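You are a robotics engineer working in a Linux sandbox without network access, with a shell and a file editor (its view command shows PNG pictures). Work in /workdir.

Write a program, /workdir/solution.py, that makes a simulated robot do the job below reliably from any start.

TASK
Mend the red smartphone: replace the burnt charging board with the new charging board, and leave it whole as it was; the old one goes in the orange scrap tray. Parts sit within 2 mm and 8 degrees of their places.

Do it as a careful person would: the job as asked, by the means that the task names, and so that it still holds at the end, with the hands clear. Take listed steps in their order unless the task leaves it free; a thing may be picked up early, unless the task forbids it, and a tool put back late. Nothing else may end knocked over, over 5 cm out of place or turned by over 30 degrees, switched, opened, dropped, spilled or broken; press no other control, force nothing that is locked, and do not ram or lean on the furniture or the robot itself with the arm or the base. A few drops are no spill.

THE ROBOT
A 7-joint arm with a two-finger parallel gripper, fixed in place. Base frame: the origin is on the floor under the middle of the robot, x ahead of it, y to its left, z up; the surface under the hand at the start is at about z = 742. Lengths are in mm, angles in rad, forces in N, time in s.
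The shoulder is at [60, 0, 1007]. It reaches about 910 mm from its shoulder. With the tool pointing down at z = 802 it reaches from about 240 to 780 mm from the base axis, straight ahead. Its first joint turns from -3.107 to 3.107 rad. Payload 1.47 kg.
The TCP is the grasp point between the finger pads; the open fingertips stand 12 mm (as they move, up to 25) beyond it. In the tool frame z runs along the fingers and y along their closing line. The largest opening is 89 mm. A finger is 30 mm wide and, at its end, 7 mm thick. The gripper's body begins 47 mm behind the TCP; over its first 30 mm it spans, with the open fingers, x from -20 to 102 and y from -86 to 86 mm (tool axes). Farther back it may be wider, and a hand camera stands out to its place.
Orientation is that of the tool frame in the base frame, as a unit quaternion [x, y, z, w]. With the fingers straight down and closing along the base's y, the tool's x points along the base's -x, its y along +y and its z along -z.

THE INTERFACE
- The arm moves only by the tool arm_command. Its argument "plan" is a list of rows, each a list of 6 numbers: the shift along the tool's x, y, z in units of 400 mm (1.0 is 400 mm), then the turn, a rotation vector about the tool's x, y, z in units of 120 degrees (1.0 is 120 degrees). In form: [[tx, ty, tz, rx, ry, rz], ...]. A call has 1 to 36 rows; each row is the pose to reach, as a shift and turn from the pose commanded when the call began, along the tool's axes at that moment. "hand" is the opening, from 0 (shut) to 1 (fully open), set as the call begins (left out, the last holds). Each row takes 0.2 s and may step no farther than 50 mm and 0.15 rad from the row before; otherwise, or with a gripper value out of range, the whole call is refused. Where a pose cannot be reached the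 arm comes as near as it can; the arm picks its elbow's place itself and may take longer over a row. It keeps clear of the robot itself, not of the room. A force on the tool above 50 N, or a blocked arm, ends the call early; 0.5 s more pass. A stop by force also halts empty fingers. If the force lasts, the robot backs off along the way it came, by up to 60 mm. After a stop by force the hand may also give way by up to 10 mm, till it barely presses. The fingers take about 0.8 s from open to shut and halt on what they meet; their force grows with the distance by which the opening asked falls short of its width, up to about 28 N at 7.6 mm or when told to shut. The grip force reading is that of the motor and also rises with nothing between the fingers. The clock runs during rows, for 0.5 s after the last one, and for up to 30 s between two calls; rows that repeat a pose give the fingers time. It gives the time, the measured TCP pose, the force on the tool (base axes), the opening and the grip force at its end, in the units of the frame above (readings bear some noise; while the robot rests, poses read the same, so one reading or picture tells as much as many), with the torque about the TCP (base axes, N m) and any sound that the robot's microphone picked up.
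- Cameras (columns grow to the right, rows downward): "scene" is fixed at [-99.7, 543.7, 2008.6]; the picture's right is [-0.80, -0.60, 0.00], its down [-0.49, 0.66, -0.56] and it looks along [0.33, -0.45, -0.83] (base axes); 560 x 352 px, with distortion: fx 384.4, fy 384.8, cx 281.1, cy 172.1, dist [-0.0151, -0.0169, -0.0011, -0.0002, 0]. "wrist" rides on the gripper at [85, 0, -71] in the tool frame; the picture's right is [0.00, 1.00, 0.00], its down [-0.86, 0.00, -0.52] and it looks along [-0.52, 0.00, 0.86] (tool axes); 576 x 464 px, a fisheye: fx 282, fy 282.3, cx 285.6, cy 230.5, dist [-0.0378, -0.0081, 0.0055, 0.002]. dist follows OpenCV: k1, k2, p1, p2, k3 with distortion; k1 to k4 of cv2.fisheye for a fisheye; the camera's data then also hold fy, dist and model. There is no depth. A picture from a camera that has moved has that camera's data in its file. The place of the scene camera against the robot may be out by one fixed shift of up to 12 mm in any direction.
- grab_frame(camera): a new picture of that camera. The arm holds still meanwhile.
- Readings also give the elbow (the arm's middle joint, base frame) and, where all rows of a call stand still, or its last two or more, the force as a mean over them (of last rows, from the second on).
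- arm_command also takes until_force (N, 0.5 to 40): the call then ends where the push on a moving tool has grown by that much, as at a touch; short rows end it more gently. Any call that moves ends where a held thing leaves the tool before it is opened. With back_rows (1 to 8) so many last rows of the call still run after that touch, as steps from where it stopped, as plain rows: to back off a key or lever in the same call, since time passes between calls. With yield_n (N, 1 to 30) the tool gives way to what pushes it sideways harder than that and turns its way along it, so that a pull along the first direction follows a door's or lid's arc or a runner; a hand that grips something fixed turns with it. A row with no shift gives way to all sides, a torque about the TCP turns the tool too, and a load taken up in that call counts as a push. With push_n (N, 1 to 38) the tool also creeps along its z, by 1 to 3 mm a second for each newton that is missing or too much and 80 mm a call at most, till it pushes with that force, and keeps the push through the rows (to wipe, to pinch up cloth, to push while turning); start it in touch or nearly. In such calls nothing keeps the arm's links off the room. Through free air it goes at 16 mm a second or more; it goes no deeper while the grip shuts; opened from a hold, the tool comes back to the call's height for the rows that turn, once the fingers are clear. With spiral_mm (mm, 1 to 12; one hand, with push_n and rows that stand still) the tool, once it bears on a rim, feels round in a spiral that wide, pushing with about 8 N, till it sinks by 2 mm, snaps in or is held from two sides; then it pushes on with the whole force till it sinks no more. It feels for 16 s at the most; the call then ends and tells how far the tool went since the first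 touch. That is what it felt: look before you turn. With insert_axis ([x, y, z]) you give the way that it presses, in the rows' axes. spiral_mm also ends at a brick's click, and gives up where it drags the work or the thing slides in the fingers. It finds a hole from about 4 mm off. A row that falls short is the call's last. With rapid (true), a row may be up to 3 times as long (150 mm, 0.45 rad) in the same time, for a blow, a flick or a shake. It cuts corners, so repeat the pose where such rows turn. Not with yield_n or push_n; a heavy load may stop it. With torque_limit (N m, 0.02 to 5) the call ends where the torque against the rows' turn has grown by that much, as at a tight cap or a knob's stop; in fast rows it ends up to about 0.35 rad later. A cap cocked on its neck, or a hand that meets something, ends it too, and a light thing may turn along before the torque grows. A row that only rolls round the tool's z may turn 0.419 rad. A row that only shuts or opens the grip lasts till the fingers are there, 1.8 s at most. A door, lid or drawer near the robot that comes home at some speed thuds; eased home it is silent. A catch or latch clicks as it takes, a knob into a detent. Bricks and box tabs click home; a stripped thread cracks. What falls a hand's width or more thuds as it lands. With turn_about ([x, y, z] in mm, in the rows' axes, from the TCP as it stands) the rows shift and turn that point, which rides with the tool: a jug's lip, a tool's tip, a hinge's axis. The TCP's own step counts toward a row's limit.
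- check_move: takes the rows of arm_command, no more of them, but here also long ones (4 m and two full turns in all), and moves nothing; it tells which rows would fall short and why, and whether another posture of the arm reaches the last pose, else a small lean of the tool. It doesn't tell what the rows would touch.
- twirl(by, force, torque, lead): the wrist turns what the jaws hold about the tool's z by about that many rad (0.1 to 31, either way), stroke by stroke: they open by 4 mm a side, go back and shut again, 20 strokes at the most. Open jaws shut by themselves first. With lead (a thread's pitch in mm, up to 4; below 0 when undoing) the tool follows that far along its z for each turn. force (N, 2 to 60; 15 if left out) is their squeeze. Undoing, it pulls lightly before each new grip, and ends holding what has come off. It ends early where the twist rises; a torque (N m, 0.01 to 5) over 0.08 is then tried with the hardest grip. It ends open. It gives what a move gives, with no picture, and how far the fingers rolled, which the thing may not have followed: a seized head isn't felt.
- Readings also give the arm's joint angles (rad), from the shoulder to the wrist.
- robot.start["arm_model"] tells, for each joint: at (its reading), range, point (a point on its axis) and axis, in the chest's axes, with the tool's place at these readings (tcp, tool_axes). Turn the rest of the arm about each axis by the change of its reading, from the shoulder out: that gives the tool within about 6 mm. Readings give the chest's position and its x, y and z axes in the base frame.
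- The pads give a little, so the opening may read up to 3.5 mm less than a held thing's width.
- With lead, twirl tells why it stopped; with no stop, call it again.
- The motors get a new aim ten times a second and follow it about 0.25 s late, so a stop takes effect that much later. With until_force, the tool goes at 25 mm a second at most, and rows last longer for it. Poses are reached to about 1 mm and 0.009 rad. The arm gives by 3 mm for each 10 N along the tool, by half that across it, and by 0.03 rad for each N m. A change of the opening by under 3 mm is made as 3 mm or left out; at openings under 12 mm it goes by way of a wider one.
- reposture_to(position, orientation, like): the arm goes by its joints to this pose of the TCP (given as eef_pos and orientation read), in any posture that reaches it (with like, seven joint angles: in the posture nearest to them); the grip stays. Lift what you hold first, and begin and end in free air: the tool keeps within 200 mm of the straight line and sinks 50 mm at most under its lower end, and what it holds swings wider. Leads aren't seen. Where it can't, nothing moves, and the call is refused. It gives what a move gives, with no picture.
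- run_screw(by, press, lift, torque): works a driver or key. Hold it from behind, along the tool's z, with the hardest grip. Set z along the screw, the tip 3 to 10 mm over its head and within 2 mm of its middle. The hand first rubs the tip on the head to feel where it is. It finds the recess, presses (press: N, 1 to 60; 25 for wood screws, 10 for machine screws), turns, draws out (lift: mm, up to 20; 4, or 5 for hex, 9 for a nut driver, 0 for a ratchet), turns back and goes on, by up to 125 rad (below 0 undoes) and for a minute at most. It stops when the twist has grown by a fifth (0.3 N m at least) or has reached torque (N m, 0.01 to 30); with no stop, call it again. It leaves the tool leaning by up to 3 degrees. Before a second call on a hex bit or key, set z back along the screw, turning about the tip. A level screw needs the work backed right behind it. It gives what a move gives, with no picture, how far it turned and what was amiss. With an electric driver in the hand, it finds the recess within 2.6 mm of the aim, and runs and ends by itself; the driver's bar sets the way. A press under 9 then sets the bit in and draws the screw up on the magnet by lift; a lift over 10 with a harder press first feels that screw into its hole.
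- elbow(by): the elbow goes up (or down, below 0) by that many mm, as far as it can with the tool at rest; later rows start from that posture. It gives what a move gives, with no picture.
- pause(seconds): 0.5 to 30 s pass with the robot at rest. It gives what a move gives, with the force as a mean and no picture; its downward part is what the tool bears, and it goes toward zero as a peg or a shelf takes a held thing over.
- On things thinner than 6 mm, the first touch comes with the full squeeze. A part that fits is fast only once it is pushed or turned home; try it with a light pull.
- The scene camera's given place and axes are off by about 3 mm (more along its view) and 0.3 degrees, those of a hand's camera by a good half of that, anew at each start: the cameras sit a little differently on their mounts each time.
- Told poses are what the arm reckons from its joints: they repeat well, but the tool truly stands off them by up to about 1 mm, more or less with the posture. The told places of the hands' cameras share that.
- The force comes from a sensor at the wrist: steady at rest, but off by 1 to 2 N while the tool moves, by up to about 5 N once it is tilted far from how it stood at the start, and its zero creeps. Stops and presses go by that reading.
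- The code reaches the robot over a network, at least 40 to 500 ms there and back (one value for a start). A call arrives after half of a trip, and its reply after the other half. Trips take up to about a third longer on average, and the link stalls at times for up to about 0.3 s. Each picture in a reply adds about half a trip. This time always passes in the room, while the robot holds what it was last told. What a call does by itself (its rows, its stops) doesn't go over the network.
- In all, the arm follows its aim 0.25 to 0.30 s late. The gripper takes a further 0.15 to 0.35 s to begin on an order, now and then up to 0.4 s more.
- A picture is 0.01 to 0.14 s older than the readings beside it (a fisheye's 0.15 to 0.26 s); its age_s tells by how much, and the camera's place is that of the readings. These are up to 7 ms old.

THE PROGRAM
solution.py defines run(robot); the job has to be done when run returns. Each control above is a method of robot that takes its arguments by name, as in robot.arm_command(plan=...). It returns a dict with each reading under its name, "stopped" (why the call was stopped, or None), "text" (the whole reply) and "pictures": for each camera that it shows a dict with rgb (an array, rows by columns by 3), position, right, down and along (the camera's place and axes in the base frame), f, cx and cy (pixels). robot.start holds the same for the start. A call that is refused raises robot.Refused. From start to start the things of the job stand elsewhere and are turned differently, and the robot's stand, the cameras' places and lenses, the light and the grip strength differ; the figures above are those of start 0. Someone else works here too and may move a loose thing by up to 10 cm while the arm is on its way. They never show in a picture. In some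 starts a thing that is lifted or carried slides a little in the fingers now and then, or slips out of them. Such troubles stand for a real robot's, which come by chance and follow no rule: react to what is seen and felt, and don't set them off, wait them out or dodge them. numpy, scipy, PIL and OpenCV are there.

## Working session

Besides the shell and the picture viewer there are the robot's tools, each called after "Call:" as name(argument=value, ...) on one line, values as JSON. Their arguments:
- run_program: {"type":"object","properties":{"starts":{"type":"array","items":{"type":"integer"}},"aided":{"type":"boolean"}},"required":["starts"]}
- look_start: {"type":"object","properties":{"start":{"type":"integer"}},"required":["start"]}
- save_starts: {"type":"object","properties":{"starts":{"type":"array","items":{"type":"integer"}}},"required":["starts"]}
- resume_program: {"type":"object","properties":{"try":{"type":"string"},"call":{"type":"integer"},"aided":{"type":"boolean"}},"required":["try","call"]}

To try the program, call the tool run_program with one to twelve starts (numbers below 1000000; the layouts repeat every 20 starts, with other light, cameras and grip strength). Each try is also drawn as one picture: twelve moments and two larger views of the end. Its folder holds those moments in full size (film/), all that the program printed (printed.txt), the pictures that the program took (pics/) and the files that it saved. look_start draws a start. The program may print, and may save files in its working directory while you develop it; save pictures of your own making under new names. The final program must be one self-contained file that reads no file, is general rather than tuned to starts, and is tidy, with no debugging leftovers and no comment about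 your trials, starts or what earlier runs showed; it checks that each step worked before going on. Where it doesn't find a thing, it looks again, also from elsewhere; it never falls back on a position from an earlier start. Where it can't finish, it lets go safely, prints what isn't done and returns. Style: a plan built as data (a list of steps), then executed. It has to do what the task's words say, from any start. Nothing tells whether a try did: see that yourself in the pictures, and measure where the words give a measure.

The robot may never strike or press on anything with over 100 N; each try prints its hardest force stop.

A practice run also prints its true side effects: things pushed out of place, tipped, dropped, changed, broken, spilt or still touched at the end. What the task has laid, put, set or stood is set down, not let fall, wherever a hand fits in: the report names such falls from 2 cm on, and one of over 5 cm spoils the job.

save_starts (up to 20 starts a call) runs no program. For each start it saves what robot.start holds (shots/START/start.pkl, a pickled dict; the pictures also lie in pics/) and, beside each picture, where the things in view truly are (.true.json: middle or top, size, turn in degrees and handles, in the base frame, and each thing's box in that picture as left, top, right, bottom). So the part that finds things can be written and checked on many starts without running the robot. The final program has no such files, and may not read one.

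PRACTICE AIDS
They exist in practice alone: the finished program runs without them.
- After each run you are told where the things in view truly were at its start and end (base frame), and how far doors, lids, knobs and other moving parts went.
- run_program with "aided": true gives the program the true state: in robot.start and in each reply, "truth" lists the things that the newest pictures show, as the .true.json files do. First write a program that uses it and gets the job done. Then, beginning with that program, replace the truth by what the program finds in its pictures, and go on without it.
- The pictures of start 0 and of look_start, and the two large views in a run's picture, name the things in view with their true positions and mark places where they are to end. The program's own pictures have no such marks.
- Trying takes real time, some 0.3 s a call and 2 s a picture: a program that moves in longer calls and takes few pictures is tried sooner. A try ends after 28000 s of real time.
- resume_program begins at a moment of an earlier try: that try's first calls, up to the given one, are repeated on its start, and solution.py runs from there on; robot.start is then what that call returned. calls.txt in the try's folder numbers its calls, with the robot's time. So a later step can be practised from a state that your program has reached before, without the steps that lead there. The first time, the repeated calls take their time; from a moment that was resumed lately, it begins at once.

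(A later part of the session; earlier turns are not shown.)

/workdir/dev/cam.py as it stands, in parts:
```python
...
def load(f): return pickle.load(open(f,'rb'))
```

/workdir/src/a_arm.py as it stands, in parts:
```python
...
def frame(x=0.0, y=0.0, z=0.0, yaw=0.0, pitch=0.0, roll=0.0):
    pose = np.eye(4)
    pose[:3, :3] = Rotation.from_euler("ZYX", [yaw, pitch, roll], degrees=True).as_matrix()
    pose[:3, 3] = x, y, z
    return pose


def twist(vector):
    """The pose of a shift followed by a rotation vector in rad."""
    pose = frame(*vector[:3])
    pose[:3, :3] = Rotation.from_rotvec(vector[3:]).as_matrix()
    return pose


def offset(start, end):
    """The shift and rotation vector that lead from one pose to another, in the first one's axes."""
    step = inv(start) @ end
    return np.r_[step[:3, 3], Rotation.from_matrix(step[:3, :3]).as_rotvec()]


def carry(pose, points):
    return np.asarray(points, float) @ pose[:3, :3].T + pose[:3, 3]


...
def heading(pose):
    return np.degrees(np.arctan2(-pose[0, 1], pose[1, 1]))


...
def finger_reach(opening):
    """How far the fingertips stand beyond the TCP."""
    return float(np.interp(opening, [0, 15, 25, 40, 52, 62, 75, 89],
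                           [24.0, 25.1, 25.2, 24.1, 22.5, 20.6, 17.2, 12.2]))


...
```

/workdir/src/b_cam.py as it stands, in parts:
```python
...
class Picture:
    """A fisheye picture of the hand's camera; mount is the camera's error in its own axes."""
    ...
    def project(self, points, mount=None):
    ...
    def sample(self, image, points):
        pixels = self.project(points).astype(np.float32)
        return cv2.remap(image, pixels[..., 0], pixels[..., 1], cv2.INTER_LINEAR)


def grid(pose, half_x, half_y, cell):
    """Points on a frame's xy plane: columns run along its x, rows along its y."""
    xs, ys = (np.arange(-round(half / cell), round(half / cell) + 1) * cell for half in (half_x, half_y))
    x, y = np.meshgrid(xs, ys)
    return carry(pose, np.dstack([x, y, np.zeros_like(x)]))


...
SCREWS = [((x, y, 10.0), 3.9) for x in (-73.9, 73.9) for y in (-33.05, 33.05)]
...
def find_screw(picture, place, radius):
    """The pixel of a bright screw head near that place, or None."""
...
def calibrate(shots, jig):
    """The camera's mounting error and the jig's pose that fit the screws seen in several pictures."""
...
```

View /workdir/view/a.png

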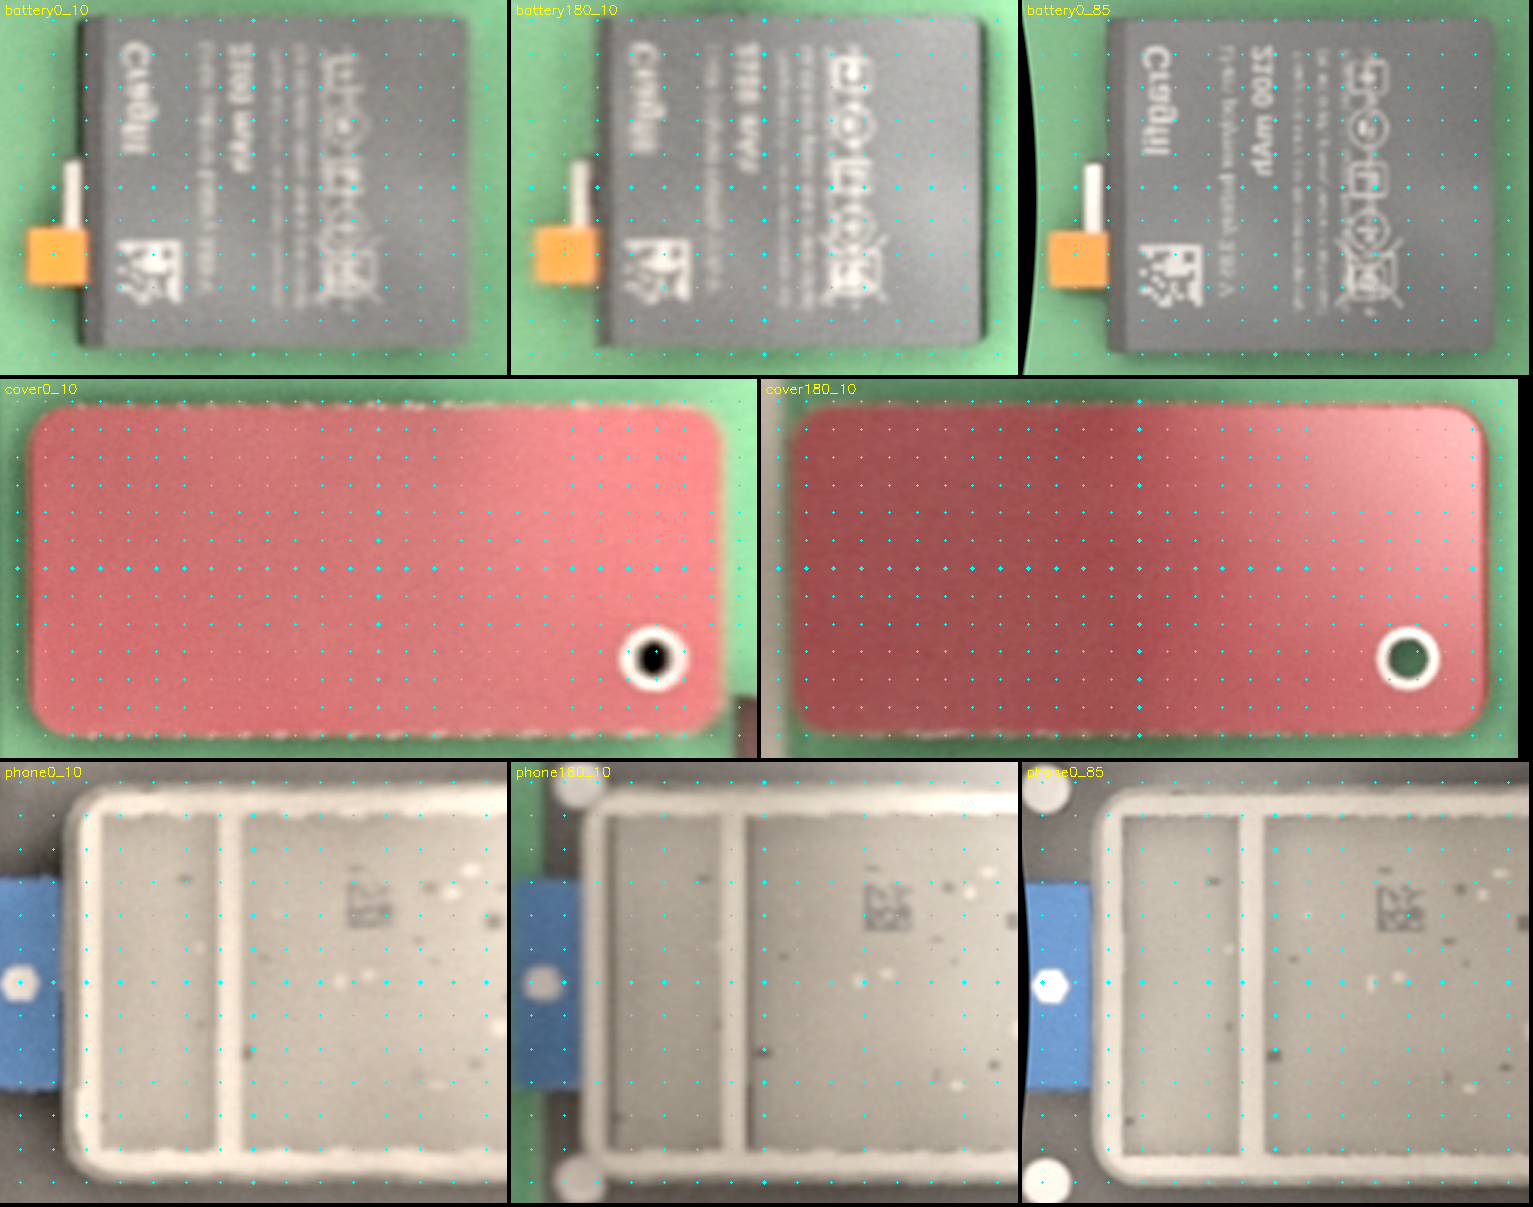

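```bash
cd /workdir && cat > src/c_see.py <<'E'


# ---------------------------------------------------------------- what things look like

GREEN, GREY, BLACK = (70, 125, 85), (135, 130, 122), (45, 44, 44)
WHITE, BEIGE, SLATE = (185, 180, 172), (165, 145, 115), (75, 78, 82)
RED, ORANGE, BLUE = (135, 48, 56), (185, 105, 40), (45, 85, 140)


class Shape:
    """Coloured boxes (x from, to, y from, to, z from, to); the origin is in the middle of the underside."""

    def __init__(self, *boxes):
        spans = np.array([box[:6] for box in boxes], float)
        self.low, self.high = spans[:, 0::2], spans[:, 1::2]
        self.colours = np.array([box[6] for box in boxes], float)
        self.half = np.maximum(-self.low, self.high).max(axis=0)[:2]
        self.height = self.high[:, 2].max()

    def cast(self, eye, points):
        """For the rays from the eye through the points: whether they hit, and the colour there."""
        with np.errstate(divide="ignore", invalid="ignore"):
            rate = 1.0 / (points - eye)[..., None, :]
            first, second = (self.low - eye) * rate, (self.high - eye) * rate
        enter, leave = np.minimum(first, second), np.maximum(first, second).min(axis=-1)
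        depth = enter.max(axis=-1)
        on_top = enter[..., 2] == depth
        depth[(depth > leave) | (leave < 0)] = np.inf
        box = depth.argmin(axis=-1)
        shade = np.where(np.take_along_axis(on_top, box[..., None], -1), 1.0, 0.55)
        return np.isfinite(depth.min(axis=-1)), self.colours[box] * shade

    def paint(self, eye, points, ground):
        hit, colour = self.cast(eye, points)
        return np.where(hit[..., None], colour, ground)

    def outlines(self):
        """Points along the upper and lower rims of the boxes, and the rims' directions."""
        points, ways = [], []
        for low, high in zip(self.low, self.high):
            for along in (0, 1):
                length = high[along] - low[along]
                count = int(np.clip(length / 1.2, 2, 24))
                for side in (low, high):
                    for z in [high[2]] + [low[2]] * bool(high[2] - low[2] > 0.5):
                        rim = np.tile([side[0], side[1], z], (count, 1))
                        rim[:, along] = low[along] + length * np.linspace(0.15, 0.85, count)
                        points.append(rim)
                        ways.append(np.tile(np.eye(3)[along], (count, 1)))
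        return np.vstack(points), np.vstack(ways)


COVER_BOXES = [(-62.6, 62.6, -29.8, 29.8, 0.0, 7.6, RED),
               (44.0, 54.2, 11.2, 21.4, 7.9, 8.0, WHITE),
               (46.2, 52.0, 13.4, 19.2, 8.0, 8.05, BLACK)]
COVER = Shape(*COVER_BOXES)
BOTTOM_COVER = Shape((-12.2, 12.2, -27.4, 27.4, 3.5, 5.0, WHITE),
                     (-7.6, 0.0, -15.3, 0.3, 5.0, 5.05, GREY),
                     (-4.0, 2.9, 15.2, 22.0, 5.0, 5.05, GREY))
BATTERY = Shape((-24.5, 32.5, -25.0, 25.0, 0.0, 4.5, SLATE),
                (-33.3, -24.3, 6.0, 14.6, 4.4, 4.6, ORANGE),
                (-28.3, -25.7, -4.0, 6.0, 4.3, 4.5, WHITE))
SPEAKER = Shape((-7.4, 7.4, -9.4, 9.4, 0.0, 3.5, BLACK),
                (-3.3, 5.5, -7.7, 7.7, 3.5, 3.6, WHITE),
                (-7.0, -4.3, -6.7, 6.7, 3.5, 3.6, (190, 70, 65)))


def board_shape(laminate, end_block, socket):
    return Shape((-8.3, 8.3, -25.0, 25.0, 0.0, 1.7, laminate),
                 (-7.6, 7.6, -25.0, -18.4, 1.7, 5.0, end_block),
                 (-7.6, 7.6, 18.4, 25.0, 1.7, 5.0, BLACK),
                 (-7.8, -1.4, 6.2, 14.6, 1.7, 4.6, socket[0]),
                 (4.0, 8.4, 6.4, 14.8, 1.7, 3.4, socket[1]))


NEW_BOARD = board_shape((68, 108, 70), BEIGE, (WHITE, WHITE))
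BURNT_BOARD = board_shape((45, 55, 42), (70, 48, 32), ((70, 48, 32), BLACK))
TRAY = Shape((-54.0, 54.0, -41.5, 41.5, 3.0, 19.0, ORANGE))
CLOSED_JIG = Shape((-82.0, 82.0, -41.0, 41.0, 0.0, 9.0, BLACK),
                   (-76.0, 76.0, -15.5, 15.5, 9.0, 22.5, BLUE),
                   *[(*box[:4], box[4] + 23.0, box[5] + 23.0, box[6]) for box in COVER_BOXES])


class View(Picture):
    """A picture in which the gripper's own pixels are known."""

    def __init__(self, data, mount, tips, opening):
        super().__init__(data, mount)
        self.tips = tips
        inner = opening / 2 - 1.0
        boxes = [(-16, 16, inner, inner + 9, -60, 0, BLACK), (-18, 18, inner + 6, inner + 24, -60, -14, BLACK),
                 (-22, 22, inner + 6, 100, -70, -40, BLACK)]
        self.fingers = Shape(*boxes, *[(x0, x1, -y1, -y0, z0, z1, c) for x0, x1, y0, y1, z0, z1, c in boxes])

    def eye(self, pose):
        return carry(inv(pose), self.pose[:3, 3])

    def shows(self, points):
        pixels = self.project(points)
        inside = norm(pixels - [self.data["cx"], self.data["cy"]], axis=-1) < 0.98 * self.data["f"]
        inside &= (pixels[..., 1] > 2) & (pixels[..., 1] < self.data["cy"] + 0.55 * self.data["f"])
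        return inside & ~self.fingers.cast(self.eye(self.tips), carry(inv(self.tips), points))[0]


def tones(rgb):
    """Brightness and two hues, in which exposure and colour cast are mere offsets."""
    mix = np.array([[0.33, 1.2, 0.0], [0.33, -1.2, -1.2], [0.33, 0.0, 1.2]], np.float32)
    return np.log(np.float32(rgb) + 12) @ mix


def likeness(view, shape, pose, ground=GREEN):
    """The correlation of the picture with the shape as it would look there, or 0 where it is mostly hidden."""
    cell = max(0.5, shape.half.max() / 50)
    local = grid(frame(z=shape.height), *(shape.half + 3), cell)
    points = carry(pose, local)
    shown = view.shows(points)
    if shown.mean() < 0.45:
        return 0.0
    expected = cv2.GaussianBlur(shape.paint(view.eye(pose), local, ground), (0, 0), 1)
    a, b = (tone - tone.mean(axis=0) for tone in (tones(expected)[shown], tones(view.sample(view.rgb, points))[shown]))
    return float((a * b).sum() / (norm(a) * norm(b) + 1e-9))


def search(view, shape, around, radius, turn=180.0, ground=GREEN, margin=3.0):
    """The best few (correlation, pose) of a shape that lies flat within a radius and a turn of a pose."""
    cell = float(np.clip(shape.half.max() / 30, 0.6, 2.5))
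    local = grid(frame(z=shape.height), *(shape.half + margin), cell)
    template = tones(cv2.GaussianBlur(shape.paint(np.array([0.01, 0.01, 1e4]), local, ground), (0, 0), 1))
    reach = radius + norm(shape.half + margin)
    points = grid(around @ frame(z=shape.height), reach, reach, cell)
    image = tones(view.sample(view.rgb, points))
    hidden = cv2.resize(np.float32(~view.shows(points[::3, ::3])), image.shape[1::-1])
    image = np.dstack([image, hidden])
    middle = np.array(image.shape[:2]) // 2
    found = []
    for yaw in np.arange(-turn, turn + 1e-6, 5.0):
        warp = cv2.getRotationMatrix2D(middle.tolist(), yaw, 1.0)
        turned = cv2.warpAffine(image, warp, image.shape[1::-1], borderMode=cv2.BORDER_REPLICATE)
        scores = cv2.matchTemplate(np.ascontiguousarray(turned[..., :3]), template, cv2.TM_CCOEFF_NORMED)
        rows, columns = np.ogrid[:scores.shape[0], :scores.shape[1]]
        x, y = (columns - scores.shape[1] // 2) * cell, (rows - scores.shape[0] // 2) * cell
        covered = cv2.blur(turned[..., 3], template.shape[1::-1])
        top, left = np.array(template.shape[:2]) // 2
        scores[(np.hypot(x, y) > radius) | (covered[top:-top, left:-left] > 0.3)] = 0
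        row, column = np.unravel_index(scores.argmax(), scores.shape)
        found.append((float(scores[row, column]), around @ frame(yaw=yaw) @ frame(x[0, column], y[row, 0])))
    best = []
    for score, pose in sorted(found, key=lambda item: -item[0]):
        if all(np.any(abs(offset(other, pose)) > [8, 8, 8, 1, 1, 0.6]) for _, other in best):
            best.append((score, pose))
    return best[:3]


def edge_scores(view, shape, pose, steps, width, ground):
    """How strongly the picture shows the shape's edges, for each of some small steps from a pose."""
    points, ways = shape.outlines()
    eye = view.eye(pose)
    across = np.cross(ways, points - eye)
    across /= norm(across, axis=1, keepdims=True)
    contrast = shape.paint(eye, points + 0.2 * across, ground) - shape.paint(eye, points - 0.2 * across, ground)
    strength = norm(contrast, axis=1)
    use = (strength > 25) & view.shows(carry(pose, points + across)) & view.shows(carry(pose, points - across))
    if not use.any():
        return np.zeros(len(steps))
    points, across, contrast = points[use], across[use], contrast[use] / np.maximum(strength[use, None], 70)
    pixels = view.project(carry(pose, points))
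    probe = view.project(carry(pose, points + width * across)) - pixels
    probe *= np.maximum(1.0, 0.9 / norm(probe, axis=1, keepdims=True))
    slopes = np.array([view.project(carry(pose @ twist(1e-3 * axis), points)) - pixels for axis in np.eye(6)]) / 1e-3
    moved = pixels + np.tensordot(steps, slopes, 1)
    ahead, behind = (cv2.remap(view.rgb, np.float32(moved + sign * probe), None, cv2.INTER_CUBIC) for sign in (1, -1))
    return np.einsum("spc,pc->s", ahead - behind, contrast)


def fit(views, shape, pose, shift=(2.5, 2.5, 0.0), turn=(0.0, 0.0, 4.0), ground=GREEN):
    """The pose near the given one at which the shape's edges lie best on the pictures' edges."""
    random = np.random.default_rng(0)
    spread = np.r_[shift, np.radians(turn)]
    for _ in range(11):
        steps = random.uniform(-1, 1, (400, 6)) * spread
        width = min(0.3 * spread[:3].max(), 1.5)
        scores = sum(edge_scores(view, shape, pose, steps, width, ground) for view in views)
        pose = pose @ twist(steps[np.argsort(scores)[-4:]].mean(axis=0))
        spread = spread * 0.65
    return pose
E
cat >> dev/lib.py <<'E'
def L(run,tag,k=0):
    fs=sorted(glob.glob(f'/workdir/runs/{run}*/*{tag}.pkl')); return LF(fs[k])
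def LF(f):
    d=pickle.load(open(f,'rb')); d['p']=View(d['pic'],d['mount'],d['pose']@frame(z=finger_reach(d['w'])),d['w']); d['f']=f.split('/')[-1][:-4]; return d
SH=dict(cover=COVER,bottom=BOTTOM_COVER,battery=BATTERY,speaker=SPEAKER,new=NEW_BOARD,burnt=BURNT_BOARD)
def off(a,b):
    o=offset(a,b); return np.r_[o[:3],np.degrees(o[3:])]
E
cat > dev/g4.py <<'E'
from lib import *
for k in ('new','speaker','bottom','battery','cover'):
    D=[LF(f) for f in sorted(glob.glob(f'/workdir/runs/022*/*_{k}[0-9]*.pkl'))]
    P0=D[0]['P'][k][0]; t=time.time()
    A=fit([d['p'] for d in D],SH[k],P0,(3,3,1),(1,1,4)); print(k,off(P0,A),round(time.time()-t,1))
    A=frame(*A[:2,3],P0[2,3],heading(A))
    for d in D:
        B=fit([d['p']],SH[k],A@frame(1.5,-1,0,2)); print('   ',d['f'],off(A,B)[[0,1,5]],round(likeness(d['p'],SH[k],B),2),round(likeness(d['p'],SH[k],B@frame(yaw=180)),2))
E
cd dev && python3 g4.py
```

```text
new [ 0.22 -1.56  0.2  -0.3   0.08  0.1 ] 1.0
    33_new0_10 [ 0.23  0.04 -0.17] 0.86 0.07
    34_new0_85 [ 0.08  0.29 -0.17] 0.79 0.06
    35_new90_10 [-0.41  0.13 -0.12] 0.89 0.04
    36_new90_85 [ 0.22 -0.12 -0.02] 0.79 0.09
    37_new180_10 [-0.13 -0.    0.8 ] 0.88 -0.01
    38_new180_85 [-0.14 -0.2   0.21] 0.78 0.07
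speaker [-0.7   0.86  0.67  0.12  0.02  0.12] 0.4
    25_speaker0_10 [ 0.45 -0.1  -0.32] 0.95 0.73
    26_speaker0_85 [0.26 0.   0.25] 0.95 0.68
    27_speaker90_10 [ 0.07 -0.34 -0.49] 0.97 0.69
    28_speaker90_85 [0.32 0.14 0.45] 0.93 0.69
    29_speaker180_10 [-0.18 -0.22  0.08] 0.97 0.69
    30_speaker180_85 [-0.14 -0.31  0.78] 0.93 0.7
    31_speaker270_10 [-0.2   0.39  0.23] 0.97 0.71
    32_speaker270_85 [-0.45  0.21  0.78] 0.93 0.69
bottom [-0.36 -0.43  0.47  0.34  0.73  0.44] 0.8
    09_bottom0_10 [ 0.28 -0.03  0.02] 0.91 0.87
    10_bottom0_85 [0.32 0.3  0.01] 0.91 0.87
    11_bottom90_10 [ 0.16 -0.35 -0.06] 0.92 0.87
    12_bottom90_85 [ 0.04 -0.12  0.03] 0.93 0.89
    13_bottom180_10 [-0.01 -0.06  0.21] 0.94 0.89
    14_bottom180_85 [-0.14 -0.14  0.07] 0.93 0.89
    15_bottom270_10 [0.2  0.18 0.18] 0.92 0.88
    16_bottom270_85 [-0.1   0.04  0.05] 0.92 0.88
battery [-0.58 -0.43  0.31  0.35  0.5  -0.57] 0.6
    17_battery0_10 [ 0.21  0.09 -0.13] 0.87 0.43
    18_battery0_85 [0.24 2.19 3.05] 0.75 0.35
    19_battery90_10 [ 0.04 -0.62 -0.15] 0.84 0.43
    20_battery90_85 [0.08 1.31 2.39] 0.77 0.41
    21_battery180_10 [0.12 0.64 0.81] 0.8 0.45
    22_battery180_85 [-0.06  1.17  3.31] 0.73 0.39
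    23_battery270_10 [-0.15 -0.05  0.36] 0.81 0.47
    24_battery270_85 [-0.68  2.21  2.68] 0.74 0.4
cover [-0.31  0.25  0.42 -0.02 -0.45 -0.31] 0.5
    01_cover0_10 [ 0.66 -0.02  0.07] 0.9 0.86
    02_cover0_85 [0.7  0.67 0.15] 0.89 0.86
    03_cover90_10 [ 0.37 -0.35 -0.06] 0.87 0.82
    04_cover90_85 [ 0.59 -0.22  0.17] 0.87 0.82
    05_cover180_10 [-0.39 -0.3   0.26] 0.83 0.77
    06_cover180_85 [ 0.54 -0.22  0.16] 0.79 0.76
    07_cover270_10 [0.47 0.32 0.22] 0.9 0.85
    08_cover270_85 [-0.11  0.16  0.15] 0.84 0.81
```

```bash
cd /workdir && python3 - <<'E'
s=open('src/c_see.py').read()
s=s.replace('''def tones(rgb):
    """Brightness and two hues, in which exposure and colour cast are mere offsets."""
    mix = np.array([[0.33, 1.2, 0.0], [0.33, -1.2, -1.2], [0.33, 0.0, 1.2]], np.float32)
    return np.log(np.float32(rgb) + 12) @ mix
''','''def hues(rgb):
    """Brightness and two hues; the hues weigh more, since shade and sheen leave them alone."""
    return np.float32(rgb) @ np.float32([[0.2, 1, 0], [0.2, -1, -1], [0.2, 0, 1]])


def tones(rgb):
    """The same on a scale on which exposure and colour cast are mere offsets."""
    return hues(np.log(np.float32(rgb) + 12))
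''')
s=s.replace('''    contrast = shape.paint(eye, points + 0.2 * across, ground) - shape.paint(eye, points - 0.2 * across, ground)
''','''    contrast = hues(shape.paint(eye, points + 0.2 * across, ground) - shape.paint(eye, points - 0.2 * across, ground))
''')
s=s.replace("(strength > 25)","(strength > 18)").replace("np.maximum(strength[use, None], 70)","np.maximum(strength[use, None], 45)")
s=s.replace("cv2.remap(view.rgb, np.float32(moved","cv2.remap(view.hues, np.float32(moved")
s=s.replace("        self.tips = tips\n","        self.tips = tips\n        self.hues = hues(self.rgb)\n")
open('src/c_see.py','w').write(s)
E
cat > dev/g5.py <<'E'
from lib import *
import copy
for k in ('new','speaker','bottom','battery','cover'):
    D=[LF(f) for f in sorted(glob.glob(f'/workdir/runs/022*/*_{k}[0-9]*.pkl'))]
    P0=D[0]['P'][k][0]; S=copy.deepcopy(SH[k])
    A=fit([d['p'] for d in D],S,P0,(3,3,0),(0,0,4))
    for it in range(2):
        PP=[fit([d['p']],S,A,(1,1,0),(0,0,1)) for d in D]
        if it==0: print(k,off(P0,A)[[0,1,5]],'\n',np.array([off(A,B)[[0,1,5]] for B in PP]).T)
        z=np.zeros((1,6))
        def sc(): return sum(edge_scores(d['p'],S,B,z,0.3,GREEN)[0] for d,B in zip(D,PP))
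        for b in range(len(S.low)):
            for arr in (S.low,S.high):
                for ax in (0,1):
                    v=arr[b,ax]; ts=np.arange(-.8,.81,.1); r=[]
                    for t in ts: arr[b,ax]=v+t; r.append(sc())
                    r=np.convolve(np.pad(r,2,'edge'),[1,2,3,2,1],'valid'); arr[b,ax]=v+ts[np.argmax(r)]*(1 if it else .7)
    for lo,hi in zip(S.low,S.high): print('   ',np.c_[lo,hi].ravel())
E
cd dev && python3 g5.py
```

```text
new [ 0.24 -1.58  0.12] 
 [[ 0.2   0.06 -0.44  0.22 -0.13 -0.14]
 [ 0.14  0.23  0.14 -0.15 -0.02 -0.24]
 [-0.09 -0.07 -0.08  0.14  0.68  0.  ]]
    [ -7.99   8.51 -25.76  25.66   0.     1.7 ]
    [ -8.05   7.81 -24.93 -18.61   1.7    5.  ]
    [-8.05  7.81 18.4  24.86  1.7   5.  ]
    [-7.8  -1.64  6.31 14.88  1.7   4.6 ]
    [ 4.07  8.4   6.43 15.11  1.7   3.4 ]
speaker [-0.7   0.86  0.14] 
 [[ 0.51  0.33  0.11  0.35 -0.14 -0.14 -0.12 -0.41]
 [-0.12 -0.02 -0.39  0.11 -0.22 -0.32  0.41  0.22]
 [-0.14 -0.2  -0.25  0.48 -0.25  0.13 -0.07  0.14]]
    [-7.26  7.4  -9.75  9.68  0.    3.5 ]
    [-3.4   5.33 -7.6   7.46  3.5   3.6 ]
    [-7.07 -4.95 -7.64  6.97  3.5   3.6 ]
bottom [-0.3  -0.46  0.45] 
 [[ 0.24  0.27  0.11 -0.   -0.03 -0.18  0.16 -0.14]
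 [-0.    0.34 -0.29 -0.08 -0.02 -0.1   0.18  0.1 ]
 [-0.05 -0.03 -0.08  0.01  0.42  0.07  0.22  0.03]]
    [-12.27  12.34 -27.54  27.71   3.5    5.  ]
    [ -7.91  -0.17 -15.54   0.13   5.     5.05]
    [-4.21  2.67 14.85 22.31  5.    5.05]
battery [-0.64 -0.45 -0.6 ] 
 [[ 0.21  0.08  0.02 -0.12  0.05 -0.13 -0.09 -0.86]
 [-0.08  0.36 -0.45 -0.05 -0.22 -0.8  -0.01  0.54]
 [-0.32 -0.38 -0.26  0.03  0.05 -0.54  0.45 -0.32]]
    [-24.36  33.36 -25.24  24.83   0.     4.5 ]
    [-34.06 -24.3    6.2   14.77   4.4    4.6 ]
    [-27.99 -25.77  -4.66   6.25   4.3    4.5 ]
cover [-0.09  0.29 -0.18] 
 [[ 0.21  0.36  0.07  0.23 -0.34  0.28  0.16 -0.44]
 [ 0.02  0.66 -0.27 -0.24 -0.22 -0.23  0.23  0.15]
 [-0.13 -0.04 -0.23  0.02  0.07  0.03  0.04 -0.01]]
    [-62.67  62.7  -29.8   29.8    0.     7.6 ]
    [43.7  54.62 11.06 21.4   7.9   8.  ]
    [45.92 52.38 12.95 19.41  8.    8.05]
```

```bash
cd /workdir && python3 - <<'E'
s=open('src/c_see.py').read()
a=s.index("COVER_BOXES = "); b=s.index("NEW_BOARD = ")
s=s[:a]+'''COVER_BOXES = [(-62.7, 62.7, -29.8, 29.8, 0.0, 7.6, RED),
               (43.8, 54.4, 11.0, 21.4, 7.9, 8.0, WHITE),
               (46.0, 52.3, 13.0, 19.4, 8.0, 8.05, BLACK)]
COVER = Shape(*COVER_BOXES)
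BOTTOM_COVER = Shape((-12.3, 12.3, -27.5, 27.5, 3.5, 5.0, WHITE),
                     (-7.9, -0.2, -15.5, 0.1, 5.0, 5.05, GREY),
                     (-4.2, 2.7, 15.0, 22.1, 5.0, 5.05, GREY))
BATTERY = Shape((-24.3, 33.2, -25.0, 25.0, 0.0, 4.5, SLATE),
                (-33.6, -24.3, 6.3, 14.9, 4.4, 4.6, ORANGE),
                (-28.0, -25.7, -4.2, 6.3, 4.3, 4.5, WHITE))
SPEAKER = Shape((-7.4, 7.4, -9.6, 9.6, 0.0, 3.5, BLACK),
                (-3.4, 5.3, -7.5, 7.5, 3.5, 3.6, WHITE),
                (-7.0, -4.7, -6.9, 6.9, 3.5, 3.6, (190, 70, 65)))


def board_shape(laminate, end_block, socket):
    return Shape((-8.3, 8.3, -25.0, 25.0, 0.0, 1.7, laminate),
                 (-7.9, 7.7, -25.0, -18.5, 1.7, 5.0, end_block),
                 (-7.9, 7.7, 18.5, 25.0, 1.7, 5.0, BLACK),
                 (-7.8, -1.6, 6.3, 14.9, 1.7, 4.6, socket[0]),
                 (4.1, 8.3, 6.4, 15.0, 1.7, 3.4, socket[1]))


'''+s[b:]
open('src/c_see.py','w').write(s)
E
cat > dev/g6.py <<'E'
from lib import *
run=sys.argv[1]
SEAT=dict(cover=(0,0,23),bottom=(-46.6,0,25),battery=(-12,0,23.3),speaker=(-50.3,-7,25),burnt=(-49.2,0,23.3),new=(-49.2,0,23.3))
for f in sorted(glob.glob(f'/workdir/runs/{run}*/*.pkl')):
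    t=f.split('/')[-1][:-4].split('_')
    if len(t)<3 or t[2] not in SH: continue
    d=LF(f); k=t[2]; pose,held=d['P'][k]; g=GREEN
    if t[1] in('in','set','grip'): P=d['jig']@frame(*SEAT[k]); g=GREY if k not in('speaker','cover') else BLACK
    elif t[1] in('carry','held','hover','up'): P=d['pose']@held; g=GREEN if t[1] in('carry','held') else GREY
    else: P=pose
    B=fit([d['p']],SH[k],P,ground=g); C=fit([d['p']],SH[k],B,(1.5,1.5,2),(0,4,1),ground=g)
    print(d['f'].ljust(18),off(P,B)[[0,1,5]],round(likeness(d['p'],SH[k],B,g),2),'  6d',off(P,C)[[0,2,4]])
E
cd dev && python3 g6.py 021
```

```text
09_in_cover        [ 1.01  0.46 -0.17] 0.79   6d [0.21 0.96 0.02]
10_grip_cover      [ 0.94  0.55 -0.28] 0.74   6d [0.11 1.04 0.31]
11_up_cover        [ 0.75  0.19 -0.09] 0.86   6d [0.55 0.31 0.17]
12_carry_cover     [-0.08  0.96 -0.28] 0.88   6d [-0.45  0.38 -0.  ]
13_down_cover      [ 0.5   0.45 -0.2 ] 0.87   6d [0.37 0.31 0.34]
14_left_cover      [ 0.32  0.34 -0.17] 0.92   6d [ 0.43 -0.    0.33]
15_in_bottom       [ 0.5  -0.22  0.73] 0.84   6d [0.12 0.48 0.2 ]
16_grip_bottom     [0.39 0.22 0.54] 0.75   6d [-0.26  0.8  -0.43]
17_up_bottom       [ 0.21 -0.19  0.63] 0.67   6d [-0.15  0.64 -1.09]
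18_carry_bottom    [0.49 0.4  1.07] 0.58   6d [ 0.96 -0.65  0.79]
19_down_bottom     [ 0.52 -0.09  0.87] 0.88   6d [ 0.48  0.08 -0.07]
20_left_bottom     [-0.06 -0.7   0.48] 0.92   6d [-0.47  0.65 -0.02]
21_in_battery      [-0.36  0.32 -0.48] 0.49   6d [-0.17 -0.52  1.34]
22_grip_battery    [0.35 1.76 1.97] 0.51   6d [ 0.54 -1.23  1.39]
23_up_battery      [-0.    0.45 -0.23] 0.67   6d [ 1.57 -2.03 -1.05]
24_carry_battery   [0.2  0.59 0.1 ] 0.89   6d [ 1.14 -1.25 -0.59]
25_down_battery    [0.32 0.86 0.1 ] 0.88   6d [ 1.33 -1.36 -0.62]
26_left_battery    [-0.38 -0.65 -0.61] 0.91   6d [-0.39 -0.02  0.18]
27_in_speaker      [0.47 0.81 0.72] 0.74   6d [ 0.5  -0.97 -1.42]
28_grip_speaker    [ 0.97  0.06 -0.3 ] 0.85   6d [ 0.87 -0.28  1.65]
29_up_speaker      [-0.5   0.79 -0.36] 0.58   6d [-0.62 -1.48  0.93]
30_carry_speaker   [-0.27  0.97 -0.05] 0.63   6d [-0.47 -3.7   1.13]
31_down_speaker    [-0.29  0.16  0.16] 0.84   6d [-0.36 -2.23 -0.38]
32_left_speaker    [-0.77  0.51  0.73] 0.95   6d [-0.92 -0.42  2.37]
33_in_burnt        [0.28 0.15 2.14] 0.81   6d [ 1.08 -1.12  3.53]
34_grip_burnt      [0.91 0.16 1.63] 0.7   6d [ 1.88 -1.05  1.42]
35_up_burnt        [-0.06 -0.02 -0.6 ] 0.76   6d [ 2.35 -2.74 -1.27]
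37_carry_burnt     [-2.16 -0.13  1.44] 0.0   6d [-2.3  -0.8   5.11]
38_down_burnt      [-2.47 -0.08 -0.02] 0.12   6d [-3.22  0.63  7.9 ]
39_left_burnt      [ 2.74  2.09 -2.79] -0.11   6d [ 3.51 -1.06 -7.28]
40_find_new        [-0.03 -2.04  0.54] 0.87   6d [ 0.29  0.07 -3.28]
41_near_new        [ 0.24 -1.26  0.1 ] 0.8   6d [ 1.18 -0.8  -3.56]
42_pick_new        [ 2.14  1.11 -0.5 ] 0.78   6d [ 2.24  0.39 -6.43]
43_held_new        [ 2.35  1.09 -1.07] 0.71   6d [ 1.64  0.38 -8.59]
44_hover_new       [ 1.34  0.75 -0.02] 0.79   6d [ 1.3   0.34 -4.13]
45_set_new         [0.67 0.27 1.04] 0.81   6d [ 1.81 -1.49 -2.15]
46_find_speaker    [-0.96  0.59  0.66] 0.96   6d [-1.06 -0.31  1.76]
47_find_speaker    [-0.48 -1.14 -0.59] 0.96   6d [-0.6  -0.27  1.76]
48_near_speaker    [-0.42 -1.17 -0.29] 0.89   6d [-0.48 -0.68  0.56]
49_pick_speaker    [ 1.35 -0.95 -0.59] 0.82   6d [ 1.27 -0.86  0.64]
50_held_speaker    [ 1.34 -1.47  0.61] 0.71   6d [ 1.33 -1.09 -0.62]
51_hover_speaker   [ 1.34 -1.27 -1.11] 0.64   6d [ 1.25 -2.29 -0.03]
```

```bash
cd /workdir/dev && cat > g7.py <<'E'
from lib import *
R={}
for f in sorted(glob.glob(f'/workdir/runs/021*/*.pkl')):
    d=LF(f); c=inv(d['pose']@inv(d['hand']))@d['p'].told
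    R.setdefault(d['f'].split('_')[1],[]).append(np.r_[c[:3,3],np.degrees(Rotation.from_matrix(c[:3,:3]).as_rotvec())])
m=np.median(np.vstack(list(R.values())),0); print(m)
for k,v in R.items(): print(k,len(v),np.sqrt(((np.array(v)-m)**2).mean(0)))
for s in range(0,20,3):
    d=pickle.load(open(f'/workdir/shots/{s}/start.pkl','rb')); T=frame(*d['eef_pos']); T[:3,:3]=Rotation.from_quat(d['orientation']).as_matrix(); p=d['pictures']['wrist']
    c=inv(T)@Picture(p,np.zeros(6)).told; print(s,c[:3,3],np.degrees(Rotation.from_matrix(c[:3,:3]).as_rotvec()),p['f'],p['cx'],p['cy'],p['rgb'].shape,p.get('age_s'))
E
python3 g7.py
```

```text
[ 84.7   -0.45 -70.97 -24.43 -24.44  87.58]
ov0 1 [0.08 0.86 0.27 0.03 0.05 0.06]
ov1 1 [0.07 0.48 0.26 0.16 0.05 0.06]
cal 5 [0.32 0.58 0.38 0.03 0.11 0.07]
fing 1 [0.   0.39 0.03 0.04 0.01 0.06]
in 5 [0.43 0.44 0.43 0.05 0.14 0.14]
grip 5 [0.28 0.61 0.18 0.06 0.04 0.06]
up 5 [0.19 0.41 0.08 0.06 0.03 0.06]
carry 5 [0.36 0.41 0.17 0.08 0.07 0.04]
down 5 [0.18 0.45 0.1  0.02 0.04 0.03]
left 5 [0.27 0.33 0.18 0.02 0.04 0.06]
tray 1 [0.25 0.07 0.06 0.01 0.09 0.05]
find 3 [0.26 0.55 0.2  0.08 0.03 0.09]
near 2 [0.23 0.57 0.22 0.07 0.06 0.02]
pick 2 [0.16 0.72 0.29 0.05 0.03 0.02]
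held 2 [0.26 0.77 0.12 0.08 0.05 0.02]
hover 2 [0.11 0.49 0.13 0.04 0.11 0.04]
set 1 [0.2  0.36 0.03 0.02 0.02 0.08]
0 [ 85.26   0.9  -71.17] [-24.41 -24.31  87.56] 282.0 285.6 230.5 (464, 576, 3) 0.208
3 [ 84.6   -0.72 -71.1 ] [-24.43 -24.38  87.65] 282.0 285.6 230.5 (464, 576, 3) 0.19
6 [ 85.5    0.13 -71.  ] [-24.3  -24.41  87.53] 282.0 285.6 230.5 (464, 576, 3) 0.184
9 [ 85.4  -0.8 -70.9] [-24.5  -24.45  87.68] 282.0 285.6 230.5 (464, 576, 3) 0.226
12 [ 85.2  -0.5 -71.2] [-24.42 -24.48  87.56] 282.0 285.6 230.5 (464, 576, 3) 0.194
15 [ 84.7  -0.4 -70.9] [-24.48 -24.24  87.52] 282.0 285.6 230.5 (464, 576, 3) 0.246
18 [ 84.8  -0.9 -71. ] [-24.37 -24.38  87.63] 282.0 285.6 230.5 (464, 576, 3) 0.191
```

```bash
cd /workdir/dev && cat > g8.py <<'E'
from lib import *
for f in sorted(glob.glob(f'/workdir/runs/021*/*.pkl'))[8:26]:
    d=LF(f); T=d['pose']@inv(d['hand']); c=inv(T)@d['p'].told
    print(d['f'].ljust(18),T[:3,3],np.array(d['pic']['position']),c[:3,3])
E
python3 g8.py; cat ../runs/021_start3/pics/$(ls ../runs/021_start3/pics | grep json | sed -n 12p)
```

```text
09_in_cover        [520.3 299.2 806.9] [435.3 298.9 878.5] [ 85.28  -0.47 -71.26]
10_grip_cover      [519.9 299.6 787.6] [435.  299.1 858.8] [ 84.9   -0.53 -71.2 ]
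11_up_cover        [519.9 299.3 807.6] [435.1 298.6 878.5] [ 84.8  -0.9 -70.9]
12_carry_cover     [388.4 393.1 808.2] [302.7 392.5 878.9] [ 85.42  -0.26 -71.04]
13_down_cover      [387.8 393.3 764.1] [302.8 392.3 834.9] [ 84.86  -0.66 -70.97]
14_left_cover      [387.5 393.2 798.6] [303.  392.2 869.9] [ 84.79  -0.55 -70.96]
15_in_bottom       [472.8 299.7 807.9] [388.1 299.2 878.8] [ 84.7  -0.7 -70.9]
16_grip_bottom     [473.6 299.3 789.9] [388.9 299.2 861. ] [ 84.7   -0.44 -71.1 ]
17_up_bottom       [473.1 299.7 809.5] [388.5 299.1 880.3] [ 84.6   -0.94 -70.8 ]
18_carry_bottom    [404.  298.9 808.4] [319.4 299.  879. ] [ 84.46  -0.24 -70.77]
19_down_bottom     [404.7 299.7 764.9] [319.8 299.2 835.7] [ 84.9   -0.84 -70.8 ]
20_left_bottom     [403.8 299.7 800.2] [319.2 298.4 870.8] [ 84.61  -0.79 -70.6 ]
21_in_battery      [512.4 299.3 807.4] [427.7 298.6 878.3] [ 85.12  -1.01 -70.39]
22_grip_battery    [512.  299.2 790. ] [427.3 299.1 861. ] [ 84.84  -0.58 -70.83]
23_up_battery      [512.3 299.7 809.3] [427.5 299.4 880.4] [ 84.94  -0.78 -70.93]
24_carry_battery   [412.4 484.9 807.7] [327.7 484.7 878.8] [ 84.84  -0.68 -70.93]
25_down_battery    [412.8 485.8 766.6] [328.2 485.8 837.7] [ 84.74  -0.48 -70.93]
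26_left_battery    [412.4 485.4 800.2] [327.7 485.3 871.2] [ 84.84  -0.58 -70.83]
{"position": [435.0, 299.1, 858.8], "right": [0.0029, 1.0, 0.0007], "down": [0.8558, -0.0029, 0.5174], "along": [0.5174, -0.0009, -0.8558], "f": 282.0, "cx": 285.6, "cy": 230.5, "fy": 282.3, "dist": [-0.0378, -0.0081, 0.0055, 0.002], "model": "fisheye", "age_s": 0.195}
```

```bash
cd /workdir/dev && cat > g9.py <<'E'
from lib import *
runs={0:'019_start0',1:'020_start1',2:'020_start2',3:'020_start3',7:'020_start7',12:'020_start12',16:'020_start16'}
Lp=lambda f:pickle.load(open(f,'rb'))
for s,r in runs.items():
    D=[Lp(f'../runs/{r}/j{k}.pkl') for k in range(9)]
    J=np.array([t for t in D[0]['truth'] if t['name']=='battery cover'][0]['centre'],float)
    m,jig=calibrate([d['pic'] for d in D],frame(J[0],J[1],742))
    TT=[]
    for d in D:
        T=frame(*d['p']); T[:3,:3]=d['R']; TT.append(T)
    PP=[Picture(d['pic'],m) for d in D]
    # told cam = b + T c
    A=np.vstack([np.c_[np.eye(3)[:,:2],T[:3,:3]] for T in TT]); y=np.concatenate([p.told[:3,3]-T[:3,3] for p,T in zip(PP,TT)])
    x=np.linalg.lstsq(A,y,rcond=None)[0]; e=(y-A@x).reshape(-1,3)
    S=[(i,sc,find_screw(p,carry(jig,sc),rad)) for i,p in enumerate(PP) for sc,rad in SCREWS]; S=[q for q in S if q[2] is not None]
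    out=[]
    for a in (0,.5,1):
        P2=[Picture(d['pic'],m) for d in D]
        for p,ee in zip(P2,e): p.told[:3,3]-=a*ee
        def res(v): return np.concatenate([P2[i].project(carry(jig@frame(v[6],v[7],0,v[8]),sc),v[:6])-px for i,sc,px in S])
        f=least_squares(res,np.r_[m,0,0,0],x_scale=[1,1,1,.01,.01,.01,1,1,1]); out.append(np.sqrt(np.mean(f.fun**2)))
    print(s,'base off',x[:2],'cam',x[2:],'noise',e.std(0),'rms cam/avg/tcp',np.array(out))
E
python3 g9.py
```

```text
0 base off [-0.3   0.82] cam [ 85.05   0.01 -71.14] noise [0.13 0.17 0.21] rms cam/avg/tcp [0.25 0.22 0.26]
1 base off [-0.02  0.75] cam [ 85.11   0.05 -70.96] noise [0.18 0.17 0.19] rms cam/avg/tcp [0.27 0.23 0.28]
2 base off [-0.35  0.83] cam [ 84.88   0.   -71.08] noise [0.15 0.16 0.16] rms cam/avg/tcp [0.26 0.23 0.26]
3 base off [ 0.3  -0.58] cam [ 84.95  -0.01 -71.04] noise [0.18 0.19 0.2 ] rms cam/avg/tcp [0.26 0.23 0.29]
7 base off [ 0.6 -0.4] cam [ 84.93  -0.11 -71.04] noise [0.18 0.13 0.23] rms cam/avg/tcp [0.2  0.21 0.25]
12 base off [-0.15 -0.7 ] cam [ 85.01  -0.1  -71.07] noise [0.14 0.15 0.1 ] rms cam/avg/tcp [0.28 0.28 0.32]
16 base off [ 0.22 -0.66] cam [ 85.13  -0.06 -71.04] noise [0.17 0.17 0.27] rms cam/avg/tcp [0.26 0.3  0.39]
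```

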